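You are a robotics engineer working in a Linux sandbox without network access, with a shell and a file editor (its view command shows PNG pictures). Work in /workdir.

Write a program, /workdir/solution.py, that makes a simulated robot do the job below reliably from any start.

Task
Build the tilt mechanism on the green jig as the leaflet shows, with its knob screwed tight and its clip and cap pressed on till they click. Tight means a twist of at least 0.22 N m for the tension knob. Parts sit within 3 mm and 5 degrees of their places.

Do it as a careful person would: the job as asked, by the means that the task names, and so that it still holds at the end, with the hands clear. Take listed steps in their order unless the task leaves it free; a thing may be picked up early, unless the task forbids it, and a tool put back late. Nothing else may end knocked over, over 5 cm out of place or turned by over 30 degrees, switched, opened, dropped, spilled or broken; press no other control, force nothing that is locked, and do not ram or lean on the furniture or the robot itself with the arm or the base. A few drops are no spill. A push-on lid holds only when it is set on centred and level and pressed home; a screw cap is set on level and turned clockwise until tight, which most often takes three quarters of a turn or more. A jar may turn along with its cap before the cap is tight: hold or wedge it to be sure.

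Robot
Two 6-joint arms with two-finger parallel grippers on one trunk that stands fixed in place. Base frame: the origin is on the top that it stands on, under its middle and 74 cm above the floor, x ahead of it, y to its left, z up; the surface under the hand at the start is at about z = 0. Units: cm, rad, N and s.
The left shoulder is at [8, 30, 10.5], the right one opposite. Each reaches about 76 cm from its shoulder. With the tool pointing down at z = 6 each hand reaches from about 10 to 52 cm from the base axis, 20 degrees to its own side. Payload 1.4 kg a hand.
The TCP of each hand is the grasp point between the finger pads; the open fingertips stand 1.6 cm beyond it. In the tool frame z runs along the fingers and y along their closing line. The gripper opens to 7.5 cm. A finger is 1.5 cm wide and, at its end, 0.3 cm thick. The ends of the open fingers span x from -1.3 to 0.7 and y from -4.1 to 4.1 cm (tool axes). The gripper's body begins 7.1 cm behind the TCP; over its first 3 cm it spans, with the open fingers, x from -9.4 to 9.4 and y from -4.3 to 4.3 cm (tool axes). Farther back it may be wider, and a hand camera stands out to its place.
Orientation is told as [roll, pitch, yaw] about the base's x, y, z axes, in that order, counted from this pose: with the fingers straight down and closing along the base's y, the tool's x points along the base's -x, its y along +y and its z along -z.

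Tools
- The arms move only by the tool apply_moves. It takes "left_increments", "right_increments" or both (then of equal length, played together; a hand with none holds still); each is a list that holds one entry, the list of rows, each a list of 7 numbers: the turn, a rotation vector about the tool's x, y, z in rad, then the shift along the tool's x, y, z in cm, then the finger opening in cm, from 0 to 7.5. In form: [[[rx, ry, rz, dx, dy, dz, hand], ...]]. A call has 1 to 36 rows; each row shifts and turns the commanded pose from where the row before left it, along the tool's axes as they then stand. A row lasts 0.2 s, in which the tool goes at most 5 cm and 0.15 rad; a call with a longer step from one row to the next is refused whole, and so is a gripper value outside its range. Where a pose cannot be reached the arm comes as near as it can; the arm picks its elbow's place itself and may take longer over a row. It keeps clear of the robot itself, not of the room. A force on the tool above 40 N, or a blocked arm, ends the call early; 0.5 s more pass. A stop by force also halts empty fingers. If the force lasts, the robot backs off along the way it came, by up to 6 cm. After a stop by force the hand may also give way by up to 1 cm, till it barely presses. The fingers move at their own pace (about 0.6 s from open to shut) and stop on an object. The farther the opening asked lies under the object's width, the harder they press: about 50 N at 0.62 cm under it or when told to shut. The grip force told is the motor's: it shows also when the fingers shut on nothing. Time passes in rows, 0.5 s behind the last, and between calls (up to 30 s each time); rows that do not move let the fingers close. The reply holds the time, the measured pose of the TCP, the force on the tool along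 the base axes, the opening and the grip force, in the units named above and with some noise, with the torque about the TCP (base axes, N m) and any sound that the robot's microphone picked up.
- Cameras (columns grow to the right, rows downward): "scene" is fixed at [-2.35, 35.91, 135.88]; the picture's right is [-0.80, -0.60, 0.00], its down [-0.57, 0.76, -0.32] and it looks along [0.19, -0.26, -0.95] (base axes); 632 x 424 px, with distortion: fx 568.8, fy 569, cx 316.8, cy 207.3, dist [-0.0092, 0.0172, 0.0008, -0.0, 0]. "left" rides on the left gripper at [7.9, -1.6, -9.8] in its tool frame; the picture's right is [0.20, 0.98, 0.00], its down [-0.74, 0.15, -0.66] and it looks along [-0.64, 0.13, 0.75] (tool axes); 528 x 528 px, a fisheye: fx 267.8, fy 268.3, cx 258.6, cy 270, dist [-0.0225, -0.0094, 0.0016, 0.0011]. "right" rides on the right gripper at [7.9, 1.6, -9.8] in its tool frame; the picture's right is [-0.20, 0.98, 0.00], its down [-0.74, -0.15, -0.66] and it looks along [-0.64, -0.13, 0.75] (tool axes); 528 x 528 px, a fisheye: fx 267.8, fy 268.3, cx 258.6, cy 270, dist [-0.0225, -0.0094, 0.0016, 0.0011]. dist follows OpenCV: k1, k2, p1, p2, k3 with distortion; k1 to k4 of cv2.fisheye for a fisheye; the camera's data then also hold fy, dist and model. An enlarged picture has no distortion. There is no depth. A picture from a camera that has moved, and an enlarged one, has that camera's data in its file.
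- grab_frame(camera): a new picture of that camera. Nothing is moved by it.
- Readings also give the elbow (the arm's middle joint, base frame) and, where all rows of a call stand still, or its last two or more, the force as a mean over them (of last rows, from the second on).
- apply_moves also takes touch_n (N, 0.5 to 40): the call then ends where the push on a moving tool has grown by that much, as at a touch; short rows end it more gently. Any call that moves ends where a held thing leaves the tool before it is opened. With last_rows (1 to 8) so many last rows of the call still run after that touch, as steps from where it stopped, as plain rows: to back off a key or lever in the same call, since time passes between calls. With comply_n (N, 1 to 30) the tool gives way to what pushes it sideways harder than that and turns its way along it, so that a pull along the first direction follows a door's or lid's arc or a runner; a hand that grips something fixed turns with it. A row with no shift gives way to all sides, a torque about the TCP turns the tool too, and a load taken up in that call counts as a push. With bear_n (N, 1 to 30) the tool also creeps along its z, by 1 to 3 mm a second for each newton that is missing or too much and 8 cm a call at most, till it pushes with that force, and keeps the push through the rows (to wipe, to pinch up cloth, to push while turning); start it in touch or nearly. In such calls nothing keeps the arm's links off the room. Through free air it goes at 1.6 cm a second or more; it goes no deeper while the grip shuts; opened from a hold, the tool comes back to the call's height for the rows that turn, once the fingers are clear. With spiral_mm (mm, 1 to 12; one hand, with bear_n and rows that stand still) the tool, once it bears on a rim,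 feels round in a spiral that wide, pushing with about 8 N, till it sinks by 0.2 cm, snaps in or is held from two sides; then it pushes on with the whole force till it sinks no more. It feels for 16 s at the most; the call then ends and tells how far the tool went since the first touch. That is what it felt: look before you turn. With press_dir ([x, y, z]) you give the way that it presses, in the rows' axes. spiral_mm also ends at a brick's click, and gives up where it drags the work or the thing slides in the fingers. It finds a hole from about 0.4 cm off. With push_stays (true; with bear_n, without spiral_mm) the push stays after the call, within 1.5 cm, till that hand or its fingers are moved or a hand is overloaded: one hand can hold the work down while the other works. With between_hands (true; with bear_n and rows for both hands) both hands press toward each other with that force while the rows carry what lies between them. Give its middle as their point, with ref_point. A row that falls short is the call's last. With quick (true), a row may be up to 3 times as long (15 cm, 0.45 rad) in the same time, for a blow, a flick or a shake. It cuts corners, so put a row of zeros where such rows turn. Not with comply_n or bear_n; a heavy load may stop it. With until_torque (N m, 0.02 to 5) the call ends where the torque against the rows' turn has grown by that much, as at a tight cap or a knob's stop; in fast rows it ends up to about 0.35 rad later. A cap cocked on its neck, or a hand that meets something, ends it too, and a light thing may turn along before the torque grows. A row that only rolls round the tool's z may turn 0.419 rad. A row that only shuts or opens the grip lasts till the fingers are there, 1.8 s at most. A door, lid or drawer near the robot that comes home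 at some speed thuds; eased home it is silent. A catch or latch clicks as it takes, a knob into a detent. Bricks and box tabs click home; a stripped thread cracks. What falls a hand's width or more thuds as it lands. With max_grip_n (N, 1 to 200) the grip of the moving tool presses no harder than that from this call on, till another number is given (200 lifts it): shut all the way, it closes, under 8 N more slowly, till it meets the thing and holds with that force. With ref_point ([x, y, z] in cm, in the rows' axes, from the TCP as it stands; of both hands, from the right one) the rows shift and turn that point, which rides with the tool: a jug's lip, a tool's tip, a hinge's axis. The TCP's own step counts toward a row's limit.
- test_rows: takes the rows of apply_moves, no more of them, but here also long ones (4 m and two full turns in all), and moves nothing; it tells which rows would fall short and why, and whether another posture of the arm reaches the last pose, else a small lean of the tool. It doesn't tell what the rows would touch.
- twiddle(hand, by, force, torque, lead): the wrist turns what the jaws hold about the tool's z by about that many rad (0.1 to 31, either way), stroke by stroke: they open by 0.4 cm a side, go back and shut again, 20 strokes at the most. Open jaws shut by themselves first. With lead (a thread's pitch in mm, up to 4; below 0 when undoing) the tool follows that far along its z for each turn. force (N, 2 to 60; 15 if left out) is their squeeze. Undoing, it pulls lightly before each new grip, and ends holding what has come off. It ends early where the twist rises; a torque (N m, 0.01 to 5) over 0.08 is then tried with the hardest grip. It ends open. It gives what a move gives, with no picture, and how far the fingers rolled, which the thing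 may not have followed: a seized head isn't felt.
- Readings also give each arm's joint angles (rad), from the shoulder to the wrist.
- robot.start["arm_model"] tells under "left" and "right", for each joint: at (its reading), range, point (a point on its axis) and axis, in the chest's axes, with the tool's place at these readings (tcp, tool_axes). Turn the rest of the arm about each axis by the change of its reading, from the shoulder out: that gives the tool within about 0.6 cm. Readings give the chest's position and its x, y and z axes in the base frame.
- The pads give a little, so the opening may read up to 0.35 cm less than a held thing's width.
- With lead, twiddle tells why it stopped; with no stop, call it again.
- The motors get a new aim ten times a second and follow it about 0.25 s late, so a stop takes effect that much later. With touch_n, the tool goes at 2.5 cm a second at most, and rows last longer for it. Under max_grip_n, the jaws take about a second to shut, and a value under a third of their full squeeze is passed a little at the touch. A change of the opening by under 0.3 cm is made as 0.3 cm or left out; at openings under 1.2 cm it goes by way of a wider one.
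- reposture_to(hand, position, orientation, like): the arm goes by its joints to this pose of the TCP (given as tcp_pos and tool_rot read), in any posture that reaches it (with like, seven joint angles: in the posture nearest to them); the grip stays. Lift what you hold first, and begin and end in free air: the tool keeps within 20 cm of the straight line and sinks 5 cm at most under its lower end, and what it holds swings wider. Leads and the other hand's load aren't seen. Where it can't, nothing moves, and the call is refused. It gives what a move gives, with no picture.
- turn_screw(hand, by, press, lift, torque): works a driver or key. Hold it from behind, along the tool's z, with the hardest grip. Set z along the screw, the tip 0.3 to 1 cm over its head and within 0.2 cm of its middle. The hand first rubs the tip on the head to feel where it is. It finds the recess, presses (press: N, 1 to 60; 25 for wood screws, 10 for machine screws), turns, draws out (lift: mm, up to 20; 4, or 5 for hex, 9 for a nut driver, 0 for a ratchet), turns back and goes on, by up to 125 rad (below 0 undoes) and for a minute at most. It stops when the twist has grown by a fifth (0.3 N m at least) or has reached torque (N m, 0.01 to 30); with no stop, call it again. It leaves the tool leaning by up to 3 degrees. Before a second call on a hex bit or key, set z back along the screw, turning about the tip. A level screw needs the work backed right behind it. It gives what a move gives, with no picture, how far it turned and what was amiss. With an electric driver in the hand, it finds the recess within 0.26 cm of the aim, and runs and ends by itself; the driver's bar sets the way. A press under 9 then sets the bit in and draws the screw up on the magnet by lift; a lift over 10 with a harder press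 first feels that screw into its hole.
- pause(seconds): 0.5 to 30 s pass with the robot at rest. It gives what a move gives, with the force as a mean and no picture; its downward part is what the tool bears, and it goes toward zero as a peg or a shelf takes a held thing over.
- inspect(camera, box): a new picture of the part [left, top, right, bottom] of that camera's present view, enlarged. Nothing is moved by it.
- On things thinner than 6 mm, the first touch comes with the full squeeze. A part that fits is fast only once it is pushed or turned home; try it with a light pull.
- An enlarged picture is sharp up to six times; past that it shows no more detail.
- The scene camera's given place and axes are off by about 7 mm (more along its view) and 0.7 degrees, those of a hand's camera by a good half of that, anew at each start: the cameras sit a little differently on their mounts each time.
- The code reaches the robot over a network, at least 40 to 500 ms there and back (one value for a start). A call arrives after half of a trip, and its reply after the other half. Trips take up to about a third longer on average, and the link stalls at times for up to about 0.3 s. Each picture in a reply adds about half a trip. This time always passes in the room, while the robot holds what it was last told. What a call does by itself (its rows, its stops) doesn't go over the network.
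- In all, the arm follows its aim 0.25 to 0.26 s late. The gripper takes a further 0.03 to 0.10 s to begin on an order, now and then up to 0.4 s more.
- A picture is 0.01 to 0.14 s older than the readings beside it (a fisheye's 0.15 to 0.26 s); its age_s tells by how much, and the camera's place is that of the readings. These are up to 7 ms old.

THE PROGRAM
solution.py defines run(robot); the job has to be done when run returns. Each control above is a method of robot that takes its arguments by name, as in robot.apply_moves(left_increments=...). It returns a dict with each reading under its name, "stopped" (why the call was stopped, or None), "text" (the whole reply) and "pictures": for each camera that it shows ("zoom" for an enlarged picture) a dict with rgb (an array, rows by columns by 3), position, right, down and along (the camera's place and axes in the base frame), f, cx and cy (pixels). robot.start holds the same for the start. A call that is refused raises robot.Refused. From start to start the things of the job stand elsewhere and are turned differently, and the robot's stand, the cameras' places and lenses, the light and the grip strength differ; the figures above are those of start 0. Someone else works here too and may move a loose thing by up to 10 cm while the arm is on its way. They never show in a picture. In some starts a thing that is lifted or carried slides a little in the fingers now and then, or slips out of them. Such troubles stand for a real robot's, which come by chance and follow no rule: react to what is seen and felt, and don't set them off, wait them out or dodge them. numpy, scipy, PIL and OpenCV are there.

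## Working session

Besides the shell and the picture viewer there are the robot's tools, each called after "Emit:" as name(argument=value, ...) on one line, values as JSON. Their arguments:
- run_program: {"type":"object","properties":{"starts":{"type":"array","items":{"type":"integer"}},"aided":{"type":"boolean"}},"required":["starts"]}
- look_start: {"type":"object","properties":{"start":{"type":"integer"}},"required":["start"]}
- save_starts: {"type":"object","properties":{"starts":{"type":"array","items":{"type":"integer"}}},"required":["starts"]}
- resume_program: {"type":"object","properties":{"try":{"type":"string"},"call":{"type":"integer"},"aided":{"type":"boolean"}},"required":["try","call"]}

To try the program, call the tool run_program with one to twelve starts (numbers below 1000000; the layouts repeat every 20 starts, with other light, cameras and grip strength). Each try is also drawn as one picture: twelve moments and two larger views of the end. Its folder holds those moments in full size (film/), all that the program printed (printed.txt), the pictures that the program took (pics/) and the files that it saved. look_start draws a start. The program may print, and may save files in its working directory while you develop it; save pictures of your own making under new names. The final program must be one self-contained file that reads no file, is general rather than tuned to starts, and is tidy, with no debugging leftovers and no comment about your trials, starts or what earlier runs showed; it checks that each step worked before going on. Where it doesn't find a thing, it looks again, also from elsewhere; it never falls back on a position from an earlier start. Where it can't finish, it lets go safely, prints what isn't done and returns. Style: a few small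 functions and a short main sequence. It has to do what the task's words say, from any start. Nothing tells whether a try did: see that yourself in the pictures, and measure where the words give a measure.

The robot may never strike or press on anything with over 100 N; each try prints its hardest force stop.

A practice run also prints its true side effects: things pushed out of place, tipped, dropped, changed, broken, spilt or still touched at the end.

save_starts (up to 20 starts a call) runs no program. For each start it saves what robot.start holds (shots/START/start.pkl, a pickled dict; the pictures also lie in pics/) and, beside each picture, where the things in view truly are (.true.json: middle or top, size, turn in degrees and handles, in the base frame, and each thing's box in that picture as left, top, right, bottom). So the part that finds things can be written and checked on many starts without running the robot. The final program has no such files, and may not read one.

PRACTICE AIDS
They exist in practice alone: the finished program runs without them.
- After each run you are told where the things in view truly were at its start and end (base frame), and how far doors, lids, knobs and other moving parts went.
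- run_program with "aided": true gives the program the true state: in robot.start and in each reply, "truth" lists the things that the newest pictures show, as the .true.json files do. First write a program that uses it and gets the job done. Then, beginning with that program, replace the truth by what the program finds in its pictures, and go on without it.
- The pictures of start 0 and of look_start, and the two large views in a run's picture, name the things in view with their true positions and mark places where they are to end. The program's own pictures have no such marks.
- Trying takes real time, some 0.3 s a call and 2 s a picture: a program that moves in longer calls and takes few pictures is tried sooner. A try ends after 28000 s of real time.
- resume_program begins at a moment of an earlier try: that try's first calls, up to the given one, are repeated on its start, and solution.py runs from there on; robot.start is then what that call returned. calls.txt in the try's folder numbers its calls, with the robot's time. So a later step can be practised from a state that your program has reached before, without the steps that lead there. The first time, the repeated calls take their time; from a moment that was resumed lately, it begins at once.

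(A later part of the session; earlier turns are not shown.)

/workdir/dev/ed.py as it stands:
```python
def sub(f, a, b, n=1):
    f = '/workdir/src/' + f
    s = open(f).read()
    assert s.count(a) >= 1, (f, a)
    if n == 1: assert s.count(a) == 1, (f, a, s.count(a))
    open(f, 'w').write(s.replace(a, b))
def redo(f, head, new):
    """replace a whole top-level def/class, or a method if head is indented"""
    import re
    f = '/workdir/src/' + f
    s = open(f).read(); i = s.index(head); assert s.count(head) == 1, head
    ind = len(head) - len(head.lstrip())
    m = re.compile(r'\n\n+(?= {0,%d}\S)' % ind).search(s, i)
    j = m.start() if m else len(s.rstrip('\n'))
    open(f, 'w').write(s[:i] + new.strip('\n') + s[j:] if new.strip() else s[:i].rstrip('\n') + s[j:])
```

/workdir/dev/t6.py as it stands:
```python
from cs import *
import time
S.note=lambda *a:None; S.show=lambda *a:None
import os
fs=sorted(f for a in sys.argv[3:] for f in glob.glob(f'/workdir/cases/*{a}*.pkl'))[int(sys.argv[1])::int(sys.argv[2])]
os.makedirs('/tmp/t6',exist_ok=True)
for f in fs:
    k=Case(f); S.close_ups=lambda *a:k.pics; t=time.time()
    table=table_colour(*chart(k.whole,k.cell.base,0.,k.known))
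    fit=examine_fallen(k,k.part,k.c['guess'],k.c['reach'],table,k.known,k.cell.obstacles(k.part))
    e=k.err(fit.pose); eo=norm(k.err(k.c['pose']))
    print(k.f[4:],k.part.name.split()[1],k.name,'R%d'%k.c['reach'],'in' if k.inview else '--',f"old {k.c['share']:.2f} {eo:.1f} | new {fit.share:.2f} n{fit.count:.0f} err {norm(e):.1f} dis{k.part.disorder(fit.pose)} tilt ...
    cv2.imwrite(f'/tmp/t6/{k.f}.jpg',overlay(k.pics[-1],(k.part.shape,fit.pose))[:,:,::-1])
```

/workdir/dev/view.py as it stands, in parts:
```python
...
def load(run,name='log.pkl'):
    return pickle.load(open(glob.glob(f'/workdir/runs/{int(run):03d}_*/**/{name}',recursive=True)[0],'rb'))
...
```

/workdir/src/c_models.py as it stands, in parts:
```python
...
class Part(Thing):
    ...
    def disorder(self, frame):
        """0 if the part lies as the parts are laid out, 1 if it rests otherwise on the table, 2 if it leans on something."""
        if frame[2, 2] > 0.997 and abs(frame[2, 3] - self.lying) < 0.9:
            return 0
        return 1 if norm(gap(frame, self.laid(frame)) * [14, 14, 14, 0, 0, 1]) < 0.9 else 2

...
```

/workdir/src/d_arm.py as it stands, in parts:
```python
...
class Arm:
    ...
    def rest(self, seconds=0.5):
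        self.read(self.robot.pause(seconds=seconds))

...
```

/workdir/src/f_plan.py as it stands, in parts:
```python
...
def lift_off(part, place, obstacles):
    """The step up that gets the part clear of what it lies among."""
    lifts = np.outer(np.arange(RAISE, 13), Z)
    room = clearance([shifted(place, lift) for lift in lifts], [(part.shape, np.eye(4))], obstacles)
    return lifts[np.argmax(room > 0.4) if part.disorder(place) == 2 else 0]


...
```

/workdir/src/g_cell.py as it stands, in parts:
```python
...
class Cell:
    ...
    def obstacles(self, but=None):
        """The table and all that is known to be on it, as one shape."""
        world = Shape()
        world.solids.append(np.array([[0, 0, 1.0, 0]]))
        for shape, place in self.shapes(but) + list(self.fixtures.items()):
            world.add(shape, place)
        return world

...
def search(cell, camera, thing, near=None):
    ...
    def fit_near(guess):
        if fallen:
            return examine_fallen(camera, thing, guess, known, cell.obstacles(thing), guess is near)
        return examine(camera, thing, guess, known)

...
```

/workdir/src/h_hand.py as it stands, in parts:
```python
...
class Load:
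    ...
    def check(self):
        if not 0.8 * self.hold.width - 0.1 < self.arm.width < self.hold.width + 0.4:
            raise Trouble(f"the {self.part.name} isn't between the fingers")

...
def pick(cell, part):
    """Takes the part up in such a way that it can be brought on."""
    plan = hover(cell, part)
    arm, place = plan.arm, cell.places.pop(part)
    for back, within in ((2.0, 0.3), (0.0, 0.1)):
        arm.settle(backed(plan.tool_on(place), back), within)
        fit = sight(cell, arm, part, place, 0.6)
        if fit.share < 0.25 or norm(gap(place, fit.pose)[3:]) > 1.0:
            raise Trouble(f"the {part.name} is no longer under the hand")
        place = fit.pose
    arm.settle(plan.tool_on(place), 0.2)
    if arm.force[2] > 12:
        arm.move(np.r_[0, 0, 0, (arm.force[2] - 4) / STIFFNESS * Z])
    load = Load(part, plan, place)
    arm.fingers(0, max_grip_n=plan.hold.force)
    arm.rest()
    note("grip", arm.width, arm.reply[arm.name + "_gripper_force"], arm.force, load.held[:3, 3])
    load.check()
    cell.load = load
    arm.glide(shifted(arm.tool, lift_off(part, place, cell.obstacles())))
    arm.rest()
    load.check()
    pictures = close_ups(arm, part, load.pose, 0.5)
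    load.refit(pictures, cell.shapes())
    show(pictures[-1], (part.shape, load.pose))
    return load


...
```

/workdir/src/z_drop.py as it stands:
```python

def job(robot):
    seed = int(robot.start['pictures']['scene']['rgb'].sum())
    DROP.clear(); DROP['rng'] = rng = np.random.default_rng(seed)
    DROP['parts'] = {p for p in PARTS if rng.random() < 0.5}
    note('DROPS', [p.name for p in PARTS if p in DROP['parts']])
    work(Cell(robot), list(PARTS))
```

```bash
cd /workdir/src; PYTHONPATH=/workdir/dev python3 - <<'E'
from ed import *
sub('g_cell.py',"""        if fallen:
            return examine_fallen""","""        if fallen and (thing.disorder(guess) or not thing.lying):
            return examine_fallen""")
sub('h_hand.py',"""plan.arm, cell.places.pop(part)""","""plan.arm, cell.places[part]""")
sub('h_hand.py',"""lift_off(part, place, cell.obstacles())))
    arm.rest()
    load.check()
""","""lift_off(part, place, cell.obstacles(part))))
    arm.rest()
    load.check()
    del cell.places[part]
""")
E
./mk.sh z_drop.py; cd ../dev; sed -i 's/^    table=.*//; s/k.c\[.guess.\],k.c\[.reach.\],table,k.known,k.cell.obstacles(k.part))/g,k.known,k.cell.obstacles(k.part),False)/; s/^    k=Case(f); /    k=Case(f)\n    if not k.inview: continue\n    g=k.c["guess"]; g=shifted(g,np.r_[-k.err(g)[:2]+np.random.default_rng(0).normal(0,.4,2),-k.err(g)[2]]) if norm(k.err(g))>1 else g\n    /' t6.py;  export OMP_NUM_THREADS=1 OPENBLAS_NUM_THREADS=1; (timeout 550 python3 t6.py 0 2 027_start140 027_start142 027_start143 141_02 141_03 141_059 141_060 > /tmp/a.log 2>&1 & timeout 550 python3 t6.py 1 2 027_start140 027_start142 027_start143 141_02 141_03 141_059 141_060 > /tmp/b.log 2>&1; wait); sort /tmp/a.log /tmp/b.log
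```

```text
start140_0182 lever hand R6 in old 0.72 0.5 | new 0.65 n149 err 0.5 dis0 tilt 0/0  5
start140_0183 lever hand R2 in old 0.61 0.4 | new 0.55 n126 err 0.4 dis0 tilt 0/0  5
start140_0190 lever hand R6 in old 0.65 0.6 | new 0.56 n125 err 0.2 dis0 tilt 0/0  5
start140_0191 lever hand R2 in old 0.72 0.3 | new 0.68 n160 err 0.3 dis0 tilt 0/0  5
start140_0385 pin hand R6 in old 0.63 5.5 | new 0.49 n94 err 0.6 dis1 tilt 1/82  1
start140_0386 pin hand R2 in old 0.62 0.3 | new 0.65 n113 err 0.6 dis2 tilt 5/82  1
start140_0394 pin hand R6 in old 0.52 3.4 | new 0.59 n87 err 2.1 dis2 tilt 10/82 WRONG 1
start140_0395 pin hand R2 in old 0.82 0.9 | new 0.82 n142 err 0.9 dis2 tilt 5/82  1
start140_0402 pin hand R6 in old 0.71 0.5 | new 0.71 n130 err 0.6 dis2 tilt 6/82  1
start140_0403 pin hand R2 in old 0.75 0.6 | new 0.76 n139 err 0.6 dis2 tilt 5/82  1
start140_0428 pin hand R6 in old 0.81 0.4 | new 0.81 n148 err 0.4 dis1 tilt 4/93  1
start140_0573 cup hand R6 in old 0.77 0.3 | new 0.85 n163 err 0.2 dis2 tilt 21/21  3
start140_0582 cup hand R6 in old 0.59 0.3 | new 0.57 n111 err 0.3 dis2 tilt 18/21  3
start140_0583 cup hand R2 in old 0.81 0.3 | new 0.82 n159 err 0.3 dis2 tilt 21/21  2
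start140_0590 cup hand R6 in old 0.82 5.4 | new 0.80 n154 err 0.1 dis2 tilt 21/21  3
start140_0599 cup hand R6 in old 0.85 0.3 | new 0.89 n159 err 0.2 dis2 tilt 24/21  3
start140_0608 cup hand R6 in old 0.80 0.3 | new 0.81 n155 err 0.2 dis2 tilt 20/21  3
start140_0713 spring hand R6 in old 0.86 0.2 | new 0.84 n69 err 0.2 dis0 tilt 0/0  1
start140_0720 spring hand R6 in old 0.90 0.3 | new 0.87 n71 err 0.3 dis0 tilt 0/0  2
start140_0881 knob hand R6 in old 0.54 14.6 | new 0.49 n71 err 17.8 dis2 tilt 32/92 WRONG 3
start140_0899 knob hand R6 in old 0.53 16.0 | new 0.54 n69 err 4.4 dis0 tilt 0/92 WRONG 4
start141_0230 housing hand R6 in old 0.75 0.6 | new 0.73 n256 err 0.4 dis2 tilt 31/26  14
start141_0237 housing hand R6 in old 0.77 0.3 | new 0.78 n282 err 0.3 dis2 tilt 26/26  15
start141_0356 pin hand R6 in old 0.65 0.5 | new 0.69 n81 err 0.7 dis2 tilt 4/81  1
start141_0357 pin hand R2 in old 0.69 0.4 | new 0.65 n106 err 0.7 dis2 tilt 2/81  1
start141_0366 pin hand R6 in old 0.72 0.2 | new 0.73 n135 err 0.2 dis2 tilt 9/81  1
start141_0367 pin hand R2 in old 0.76 0.4 | new 0.76 n135 err 0.4 dis2 tilt 6/81  1
start141_0395 pin hand R6 in old 0.68 0.1 | new 0.68 n121 err 0.1 dis1 tilt 4/93  1
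start141_0396 pin hand R2 in old 0.72 0.2 | new 0.72 n129 err 0.2 dis1 tilt 4/93  1
start141_0597 spring hand R2 in old 0.68 0.3 | new 0.65 n53 err 0.1 dis2 tilt 86/90  1
start141_0606 spring hand R6 in old 0.94 0.3 | new 0.93 n76 err 0.3 dis1 tilt 90/90  1
start142_0131 stop hand R6 in old 0.97 0.3 | new 0.97 n66 err 0.3 dis2 tilt 1/0  1
start142_0138 stop hand R6 in old 1.00 0.2 | new 1.00 n63 err 0.2 dis2 tilt 0/0  1
start142_0254 lever hand R6 in old 0.64 0.5 | new 0.64 n146 err 0.5 dis0 tilt 0/0  5
start142_0255 lever hand R2 in old 0.72 0.5 | new 0.67 n147 err 0.4 dis0 tilt 0/0  5
start142_0262 lever hand R6 in old 0.88 0.6 | new 0.80 n171 err 0.5 dis0 tilt 0/0  4
start142_0294 lever hand R6 in old 0.66 0.5 | new 0.67 n154 err 0.5 dis0 tilt 0/0  5
start142_0295 lever hand R2 in old 0.71 0.7 | new 0.67 n147 err 0.4 dis0 tilt 0/0  4
start142_0302 lever hand R6 in old 0.75 0.7 | new 0.69 n139 err 0.5 dis0 tilt 0/0  5
start142_0427 housing hand R6 in old 0.64 9.5 | new 0.73 n294 err 0.3 dis2 tilt 4/7  14
start142_0428 housing hand R2 in old 0.84 0.1 | new 0.64 n262 err 0.3 dis2 tilt 5/7  13
start142_0435 housing hand R6 in old 0.89 0.3 | new 0.89 n340 err 0.3 dis2 tilt 7/7  13
start143_0131 stop hand R2 in old 0.72 0.2 | new 0.72 n53 err 0.2 dis1 tilt 90/90  1
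start143_0138 stop hand R6 in old 0.69 0.2 | new 0.76 n51 err 2.0 dis2 tilt 86/90 WRONG 1
start143_0139 stop hand R2 in old 0.70 0.2 | new 0.69 n45 err 0.2 dis1 tilt 90/90  1
start143_0223 stop hand R2 in old 0.59 0.2 | new 0.56 n43 err 0.2 dis1 tilt 90/90  1
start143_0269 stop hand R2 in old 0.74 0.3 | new 0.74 n58 err 0.3 dis1 tilt 90/90  1
```

```bash
cd /workdir; ls; ls src dev; wc -l src/*.py solution.py; cat src/mk.sh; cat src/z_all.py src/z_drop.py
```

```text
cases
dev
pics
runs
shots
solution.py
src
start0
tools_montage.py
dev:
base.py
c5.pkl
c5b.pkl
c5c.pkl
cal7.pkl
cap.py
cs.py
dbg.py
drops.py
e1.py
e2.py
e3.py
e4.py
ed.py
est.py
f1.py
f2.py
fx.py
geo.py
grab.py
kin.py
l1.py
lg.py
m1.py
m10.py
m2.py
m3.py
m4.py
m5.py
m6.py
m7.py
m8.py
m9.py
meas.py
mk.sh
mo.py
nt.sh
ov.py
p1.py
p2.py
p3.py
p4.py
p5.py
p6.py
pfit.py
pushes.py
rs.py
s1.py
s2.py
s3.py
sc.pkl
sc.py
sc2.py
src_ctx2
src_ctx3
src_ctx5
src_ctx6
t1.py
t2.py
t2a.txt
t2b.txt
t3.pkl
t3.py
t4.py
t5.py
t6.py
t7.py
t8.py
t9.py
tmpjig.py
view.py
vis.py

src:
a_geo.py
b_vis.py
c_models.py
d_arm.py
e_find.py
f_plan.py
g_cell.py
h_hand.py
i_job.py
mk.sh
y_dev.py
z_all.py
z_drop.py
z_probe.py
z_res.py
z_survey.py
    97 src/a_geo.py
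   343 src/b_vis.py
   249 src/c_models.py
   211 src/d_arm.py
   163 src/e_find.py
   200 src/f_plan.py
   223 src/g_cell.py
   218 src/h_hand.py
   200 src/i_job.py
   112 src/y_dev.py
     2 src/z_all.py
     7 src/z_drop.py
    18 src/z_probe.py
    21 src/z_res.py
     4 src/z_survey.py
  2023 solution.py
  4091 total
#!/bin/bash
cd /workdir/src; cat [a-x]_*.py y_dev.py "$@" > /workdir/solution.py; python3 -m pyflakes /workdir/solution.py 2>/dev/null; python3 -c "import sys; sys.path.insert(0,'/workdir'); import solution"
def job(robot):
    work(Cell(robot), list(PARTS))

def job(robot):
    seed = int(robot.start['pictures']['scene']['rgb'].sum())
    DROP.clear(); DROP['rng'] = rng = np.random.default_rng(seed)
    DROP['parts'] = {p for p in PARTS if rng.random() < 0.5}
    note('DROPS', [p.name for p in PARTS if p in DROP['parts']])
    work(Cell(robot), list(PARTS))
```

```bash
cd /workdir/src; cat a_geo.py b_vis.py
```

```text
"""Builds the chair tilt mechanism on the green jig, with both arms and model-based vision.

Lengths are in cm, angles in rad. A pose is a 4 x 4 matrix. Once the jig is found, all poses
are told in its frame: the origin on the table under its middle, x away from the robot, z up.
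"""
import functools
import itertools

import cv2
import numpy as np
from scipy.optimize import least_squares
from scipy.spatial import ConvexHull
from scipy.spatial.transform import Rotation

inv = np.linalg.inv
norm = np.linalg.norm
X, Y, Z = np.eye(3)
DOWN = np.diag([-1.0, 1.0, -1.0])


class Trouble(Exception):
    """A step did not work out."""


# ---------------------------------------------------------------- poses

def rot(vector):
    return cv2.Rodrigues(np.asarray(vector, float))[0]


def rotvec(frames):
    return Rotation.from_matrix(frames[..., :3, :3].reshape(-1, 3, 3)).as_rotvec().reshape(*frames.shape[:-2], 3)


def pose(place=(0, 0, 0), axes=np.eye(3)):
    result = np.eye(4)
    result[:3, :3], result[:3, 3] = axes, place
    return result


def flat(place=(0, 0, 0), yaw=0.0):
    return pose(place, rot(Z * yaw))


def carry(frame, points):
    return np.asarray(points, float) @ frame[:3, :3].T + frame[:3, 3]


def shifted(frames, shift):
    result = np.array(frames)
    result[..., :3, 3] += shift
    return result


def nudged(frame, step):
    """The pose turned by step[:3] about its own origin and shifted by step[3:], in the outer axes."""
    return pose(frame[:3, 3] + step[3:], rot(step[:3]) @ frame[:3, :3])


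def pivoted(point, turn):
    """The motion that turns by this rotation vector about a point."""
    return pose(point, rot(turn)) @ pose(-np.asarray(point))


def yawed(frame, turns):
    return [frame @ flat(yaw=turn) for turn in turns]


def gap(start, goal):
    """The step that nudges start into goal."""
    turn = rotvec(goal[..., :3, :3] @ np.swapaxes(start[..., :3, :3], -1, -2))
    return np.concatenate([turn, goal[..., :3, 3] - start[..., :3, 3]], axis=-1)


def heading(frame):
    return np.arctan2(frame[1, 0] - frame[0, 1], frame[0, 0] + frame[1, 1])


def wrap(angle, period=2 * np.pi):
    return (angle + period / 2) % period - period / 2


def unit(vector):
    return vector / max(norm(vector), 1e-9)


def squared(columns):
    """The rotation nearest to these three axes."""
    left, _, right = np.linalg.svd(np.transpose(columns))
    return left @ right


def hand_pose(place, yaw=0.0, lean=0.0):
    """A tool pose whose fingers point down, leaning ahead about their closing line."""
    return pose(place, rot(Z * yaw) @ rot(-Y * lean) @ DOWN)


# ---------------------------------------------------------------- shapes

class Shape:
    """Edges to be matched in pictures, and convex solids that hide them."""

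    def __init__(self):
        self.marks = np.zeros((0, 9))
        self.tubes, self.walls, self.solids, self.hulls, self.skin = [], [], [], [], np.zeros((0, 3))

    def line(self, start, end, tint=(0, 0, 0), pitch=0.3):
        """A straight edge. tint is the colour step from its right to its left, seen from above."""
        self.marks = np.vstack([self.marks, line_marks(start, end, pitch, tint)])
        return self

    def loop(self, points, tint=(0, 0, 0), pitch=0.3):
        for start, end in zip(points, np.roll(points, -1, axis=0)):
            self.line(start, end, tint, pitch)
        return self

    def ring(self, middle, radius, axis=Z, tint=(0, 0, 0)):
        count = int(np.clip(radius * 32, 10, 48))
        spokes = circle(axis, count)
        marks = np.c_[middle + radius * spokes, np.cross(axis, spokes), np.tile(tint, (count, 1))]
        self.marks = np.vstack([self.marks, marks])
        return self

    def tube(self, start, end, radius, facing=np.zeros(3), tint=np.zeros(3)):
        """A cylinder's side, or the quarter of it that faces this way; its outline depends on the eye."""
        self.tubes.append((start, end, radius, facing, tint))
        return self

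    def pillow(self, xs, ys, zs, radius):
        """A block with rounded edges."""
        ways = np.array(list(itertools.product((-1, 1), repeat=3)))
        corners = np.array(list(itertools.product(xs, ys, zs))) - radius * ways
        for first, second in itertools.combinations(range(8), 2):
            if (ways[first] != ways[second]).sum() == 1:
                self.tube(corners[first], corners[second], radius, ways[first] + ways[second])
        return self.solid(corners + 0.7 * radius * ways)

    def slab(self, outline, low, high, tint, pitch=0.5):
        """A slab of which only the outline shows; tint is the colour step into it."""
        for start, end in zip(outline, np.roll(outline, -1, axis=0)):
            self.walls.append([line_marks((*start, z), (*end, z), pitch, tint) for z in (low, high)])
        return self

    def solid(self, points):
        hull = ConvexHull(points)
        self.solids.append(np.unique(hull.equations.round(6), axis=0))
        self.hulls.append(hull.points)
        sides = {tuple(sorted(pair)) for corners in hull.simplices for pair in itertools.combinations(corners, 2)}
        skin = np.vstack([hull.points] + [line_marks(*hull.points[list(side)], 1.0)[:, :3] for side in sorted(sides)])
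        self.skin = np.vstack([self.skin, skin[np.unique(skin.round(), axis=0, return_index=True)[1]]])
        return self

    def block(self, xs, ys, zs):
        return self.solid(np.array(list(itertools.product(xs, ys, zs)), float))

    def prism(self, outline, low, high):
        """An upright convex prism with all its edges."""
        bottom, top = (np.c_[outline, np.full(len(outline), z)] for z in (low, high))
        for start, end in zip(bottom, top):
            self.line(start, end)
        return self.loop(bottom).loop(top).solid(np.vstack([bottom, top]))

    def round(self, profile, axis=Z, middle=(0, 0, 0)):
        """A convex body of revolution; profile lists (radius, height) from one end to the other."""
        stations = [(radius, middle + axis * height) for radius, height in profile]
        for radius, place in stations:
            self.ring(place, radius, axis)
        for (radius, start), (next_radius, end) in zip(stations, stations[1:]):
            if abs(radius - next_radius) < 0.01:
                self.tube(start, end, radius)
        return self.solid(np.vstack([place + radius * circle(axis, 16) for radius, place in stations]))

    def add(self, other, place):
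        """Takes in the solids of another shape that stands at this pose."""
        self.solids += [faces @ inv(place) for faces in other.solids]
        self.skin = np.vstack([self.skin, carry(place, other.skin)])
        return self

    def edges(self, eye):
        """The marks, with the outlines of the round bodies as they are seen from eye."""
        marks = [self.marks]
        for foot, top in self.walls:
            way = 1 if foot[0, 4] * (eye[0] - foot[0, 0]) > foot[0, 3] * (eye[1] - foot[0, 1]) else -1
            for rim, side in ((foot, way), (top, -way)):
                if side * (eye[2] - rim[0, 2]) > 0:
                    marks.append(rim * np.repeat([1, 1, side], 3))
        for start, end, radius, facing, tint in self.tubes:
            axis = (end - start) / norm(end - start)
            toward = eye - start - axis * (axis @ (eye - start))
            share = min(radius / norm(toward), 0.99)
            toward /= norm(toward)
            for side in (-1, 1):
                out = radius * (share * toward + side * np.sqrt(1 - share ** 2) * np.cross(axis, toward))
                if out @ facing >= 0.66 * radius * norm(facing):
                    marks.append(line_marks(start + out, end + out, 0.2, side * tint))
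        return np.vstack(marks)

    def distance(self, points):
        """About how far these points lie outside the solids."""
        return np.min([(points @ faces[:, :3].T + faces[:, 3]).max(axis=-1) for faces in self.solids], axis=0)

    def hides(self, eye, points, margin):
        """Which points lie behind a solid that is grown by margin."""
        hidden = np.zeros(len(points), bool)
        for faces in self.solids:
            outside = points @ faces[:, :3].T + faces[:, 3] - margin
            rate = (eye - points) @ faces[:, :3].T
            rate[np.abs(rate) < 1e-9] = 1e-9
            cross = -outside / rate
            enter = np.where(rate < 0, cross, 0).max(axis=1, initial=0)
            leave = np.where(rate > 0, cross, 1).min(axis=1, initial=1)
            hidden |= enter < leave
        return hidden


def circle(axis, count):
    first = np.cross(axis, Y if abs(axis[1]) < 0.9 else X)
    angles = (np.arange(count)[:, None] + 0.5) * 2 * np.pi / count
    return np.cos(angles) * first + np.sin(angles) * np.cross(axis, first)


def line_marks(start, end, pitch, tint=(0, 0, 0)):
    along = np.subtract(end, start, dtype=float)
    count = max(1, int(norm(along) / pitch))
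    places = start + along * (np.arange(count)[:, None] + 0.5) / count
    return np.c_[places, np.tile(np.r_[along / norm(along), tint], (count, 1))]


def rectangle(x, y, half_x, half_y, z=None):
    corners = np.array([(1, -1), (1, 1), (-1, 1), (-1, -1)]) * (half_x, half_y) + (x, y)
    return corners if z is None else np.c_[corners, np.full(4, z)]


# ---------------------------------------------------------------- pictures

GAMMA = 1.6


class Picture:
    """One picture with its camera's pose, and the placed shapes that hide a part of it."""

    def __init__(self, data, camera, blockers=()):
        self.data, self.pose, self.blockers = data, camera, list(blockers)
        self.size = np.array(data["rgb"].shape[1::-1])
        self.light = cv2.GaussianBlur((data["rgb"].astype(np.float32) / 255) ** GAMMA, (0, 0), 0.8)
        self.tone = np.log(255 * self.light ** (1 / GAMMA) + 16)

    def pixels(self, points):
        local = (np.reshape(points, (-1, 3)) - self.pose[:3, 3]) @ self.pose[:3, :3]
        return lens_pixels(self.data, local)

    def shows(self, pixels, border=3):
        inside = ((pixels > border) & (pixels < self.size - 1 - border)).all(axis=-1)
        if self.data.get("model") == "fisheye":
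            inside &= norm(pixels - self.size / 2, axis=-1) < 0.535 * self.size[0] - border
        return inside

    def scale(self, point):
        """Pixels to the cm at this point."""
        ray = point - self.pose[:3, 3]
        depth = norm(ray) if self.data.get("model") == "fisheye" else ray @ self.pose[:3, 2]
        return self.data["f"] / max(depth, 1.0)

    def outline(self, shape, frame, blockers=()):
        """The shape's visible marks, their pixels and their normals in the picture."""
        eye = carry(inv(frame), self.pose[:3, 3])
        marks = shape.edges(eye)
        marks = marks[~shape.hides(eye, marks[:, :3], -0.045)]
        points = carry(frame, marks[:, :3])
        pixels = self.pixels(points)
        along = self.pixels(points + 0.02 * marks[:, 3:6] @ frame[:3, :3].T) - pixels
        length = norm(along, axis=1)
        good = self.shows(pixels) & (length > 0.005 * self.scale(frame[:3, 3]))
        for other, place in self.blockers + list(blockers):
            back = inv(place)
            good &= ~other.hides(carry(back, self.pose[:3, 3]), carry(back, points), 0.03)
        normals = np.c_[along[:, 1], -along[:, 0]] / np.maximum(length, 1e-9)[:, None]
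        return marks[good], pixels[good], normals[good]

    def find_edges(self, pixels, normals, tints, reach):
        """Offset and strength of the best edge within reach of each pixel, along its normal."""
        step = max(0.5, reach / 12)
        offsets = np.arange(-reach - 3 * step, reach + 3.01 * step, step)
        across = pixels[:, None] + offsets[None, :, None] * normals[:, None]
        along = np.c_[-normals[:, 1], normals[:, 0]][:, None]
        light = sum(sample(self.light, across + side * along) for side in (-2, 0, 2)) / 3
        tone = np.log(255 * light ** (1 / GAMMA) + 16)
        change, offsets = tone[:, 3:] - tone[:, :-3], (offsets[3:] + offsets[:-3]) / 2
        strength = np.where(tints.any(axis=1)[:, None], np.einsum("nsc,nc->ns", change, tints), norm(change, axis=2))
        slope = norm(light[:, 3:] - light[:, :-3], axis=2)
        before, here, after = slope[:, :-2], slope[:, 1:-1], slope[:, 2:]
        peak = np.where((here > before) & (here >= after), np.maximum(strength[:, 1:-1], 0), 0)
        rows = np.arange(len(pixels))
        best = np.argmax(np.sqrt(peak) * np.exp(-(offsets[1:-1] / reach) ** 2), axis=1)
        before, here, after = before[rows, best], here[rows, best], after[rows, best]
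        fine = np.clip(0.5 * (before - after) / np.minimum(before - 2 * here + after, -1e-6), -0.5, 0.5)
        return offsets[1:-1][best] + fine * step, peak[rows, best]


def shoot(robot, name, camera, point, radius, blockers=()):
    """A new picture of the camera that stands at this pose: the whole one, or enlarged around a point."""
    if point is None:
        return Picture(robot.grab_frame(camera=name)["pictures"][name], camera, blockers)
    lens, local = robot.start["pictures"][name], carry(inv(camera), [point])
    size = np.array(lens["rgb"].shape[1::-1])
    half = np.clip(lens["f"] * radius / norm(local), size.min() / 12, size.min() / 3)
    middle = np.clip(lens_pixels(lens, local)[0], half, size - half)
    box = np.r_[middle - half, middle + half].round().astype(int).tolist()
    return Picture(robot.inspect(camera=name, box=box)["pictures"]["zoom"], camera, blockers)


def camera_pose(data):
    return pose(data["position"], squared([data["right"], data["down"], data["along"]]))


def lens_pixels(lens, local):
    """Pixels of points that are given in the camera's axes."""
    k = lens.get("dist", np.zeros(5))
    if lens.get("model") == "fisheye":
        radius = norm(local[:, :2], axis=1) + 1e-9
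        angle = np.arctan2(radius, local[:, 2])
        stretch = angle * np.polyval([k[3], k[2], k[1], k[0], 1], np.minimum(angle, 1.3) ** 2) / radius
        plane = local[:, :2] * stretch[:, None]
    else:
        plane = local[:, :2] / np.maximum(local[:, 2:], 0.01)
        square = np.minimum((plane ** 2).sum(axis=1, keepdims=True), 1.0)
        plane = plane * (1 + k[0] * square + k[1] * square ** 2) + 2 * plane * (plane @ [[k[3]], [k[2]]]) \
            + square * [k[3], k[2]]
    return plane * [lens["f"], lens.get("fy", lens["f"])] + [lens["cx"], lens["cy"]]


def sample(image, pixels):
    return cv2.remap(image, pixels.astype(np.float32), None, cv2.INTER_LINEAR, borderMode=cv2.BORDER_REPLICATE)


# ---------------------------------------------------------------- fitting shapes to pictures

class Fit:
    """A fitted pose, the share of the visible marks that lie on edges, and the pose's covariance."""

    def __init__(self, frame, share=0.0, count=0, covariance=np.eye(6)):
        self.pose, self.share, self.count, self.covariance = frame, share, count, covariance


def merit(fit):
    return fit.count * fit.share


def refine(shape, pictures, frame, spread, reaches, blockers=(), anchor=None):
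    """Moves the shape's edges onto the pictures' edges; spread is the pose's uncertainty about anchor."""
    anchor = frame if anchor is None else anchor
    spread = np.asarray(spread, float)
    prior = np.diag(spread ** -2.0) if spread.ndim == 1 else inv(spread)
    for reach in reaches:
        matches = []
        for picture in pictures:
            marks, pixels, normals = picture.outline(shape, frame, blockers)
            if len(marks):
                window = max(2.0, reach * picture.scale(frame[:3, 3]))
                offsets, strength = picture.find_edges(pixels, normals, marks[:, 6:], window)
                weight = np.clip((strength - 0.015) / 0.06, 0, 1)
                matches.append((picture, marks[:, :3], pixels + offsets[:, None] * normals, normals, weight, window))
        if not matches:
            return Fit(frame)
        for _ in range(3):
            normal, pull, hits = prior.copy(), -prior @ gap(anchor, frame), []
            for picture, points, targets, normals, weight, window in matches:
                def misses(step):
                    return ((picture.pixels(carry(nudged(frame, step), points)) - targets) * normals).sum(axis=1)
                miss = misses(np.zeros(6))
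                slopes = np.array([(misses(step) - miss) / 1e-4 for step in 1e-4 * np.eye(6)]).T
                slack = max(0.6, 0.3 * window)
                trust = weight / (1 + (miss / slack) ** 2) ** 2 / (3 * slack) ** 2
                normal += slopes.T @ (slopes * trust[:, None])
                pull -= slopes.T @ (miss * trust)
                hits.append(weight * (np.abs(miss) < max(1.0, 0.025 * picture.scale(frame[:3, 3]))))
            frame = nudged(frame, np.linalg.solve(normal, pull))
    hits = np.concatenate(hits)
    return Fit(frame, hits.mean(), hits.sum(), inv(normal))


def slide(shape, picture, frames, reach, grain, blockers=(), keep=3):
    """Slides each pose's outline over the picture, shrunk to grain pixels a cm; the best matches, best first."""
    place = frames[0][:3, 3]
    shrink = min(1.0, grain / picture.scale(place))
    tone = cv2.resize(picture.tone, None, fx=shrink, fy=shrink, interpolation=cv2.INTER_AREA)
    span = int(reach * picture.scale(place) * shrink) + 1
    maps = np.pad(edge_maps(tone), ((0, 0), (span + 1,) * 2, (span + 1,) * 2))
    found = []
    for frame in frames:
        marks, pixels, normals = picture.outline(shape, frame, blockers)
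        if len(marks) < 10:
            continue
        votes = np.zeros((2 * span + 1,) * 2, np.float32)
        cells = np.round((pixels + 0.5) * shrink + 0.5).astype(int)
        for (column, row), way in zip(cells, way_index(normals)):
            votes += maps[way, row:row + 2 * span + 1, column:column + 2 * span + 1]
        row, column = np.unravel_index(np.argmax(votes), votes.shape)
        shift = np.array([column - span, row - span]) / shrink
        found.append((votes.max() / len(marks), frame, carry(frame, marks[:, :3].mean(axis=0)), shift))
    return [dragged(picture, *match) for _, *match in sorted(found, key=lambda item: -item[0])[:keep]]


def dragged(picture, frame, point, shift):
    """The pose moved across the line of sight so that point shifts by these pixels."""
    ray = point - picture.pose[:3, 3]
    goal, move = picture.pixels(point)[0] + shift, np.zeros(3)
    for _ in range(3):
        here = picture.pixels(point + move)[0]
        slopes = (picture.pixels(point + move + 0.01 * np.eye(3)) - here).T / 0.01
        move += np.linalg.solve(np.vstack([slopes, ray]), np.r_[goal - here, 0])
    return shifted(frame, move)


def edge_maps(tone):
    """For each of eight directions, how clearly an edge runs across it, from 0 to 1."""
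    across, down = (cv2.Sobel(tone, cv2.CV_32F, *order) / 8 for order in ((1, 0), (0, 1)))
    total = np.sqrt((across ** 2 + down ** 2).sum(axis=2)) + 1e-6
    maps = []
    for angle in np.arange(8) * np.pi / 8:
        part = norm(across * np.cos(angle) + down * np.sin(angle), axis=2)
        maps.append(part / (part + 0.05) * (part / total) ** 6)
    return np.array([cv2.GaussianBlur(one, (0, 0), 0.6) for one in maps], np.float32)


def way_index(normals):
    return np.round(np.arctan2(normals[:, 1], normals[:, 0]) * 8 / np.pi).astype(int) % 8


def locate(shape, pictures, guess, spread, reach, variants=(), blockers=()):
    """Searches the first picture within reach of the guess and its variants, then fits the shape to all pictures."""
    ray = guess[:3, 3] - pictures[0].pose[:3, 3]
    depth = 0.6 * reach * ray / norm(ray)
    starts = [shifted(start, way * depth) for way in (0, -1, 1) for start in (guess, *variants)]
    starts = [guess] + slide(shape, pictures[0], starts, reach, max(12.0, 25.0 / reach), blockers)
    reaches = [max(0.05, min(reach / 4, 1.0) * 0.65 ** step) for step in range(7)]
    return max((refine(shape, pictures, start, spread, reaches, blockers, guess) for start in starts),
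               key=merit)
```

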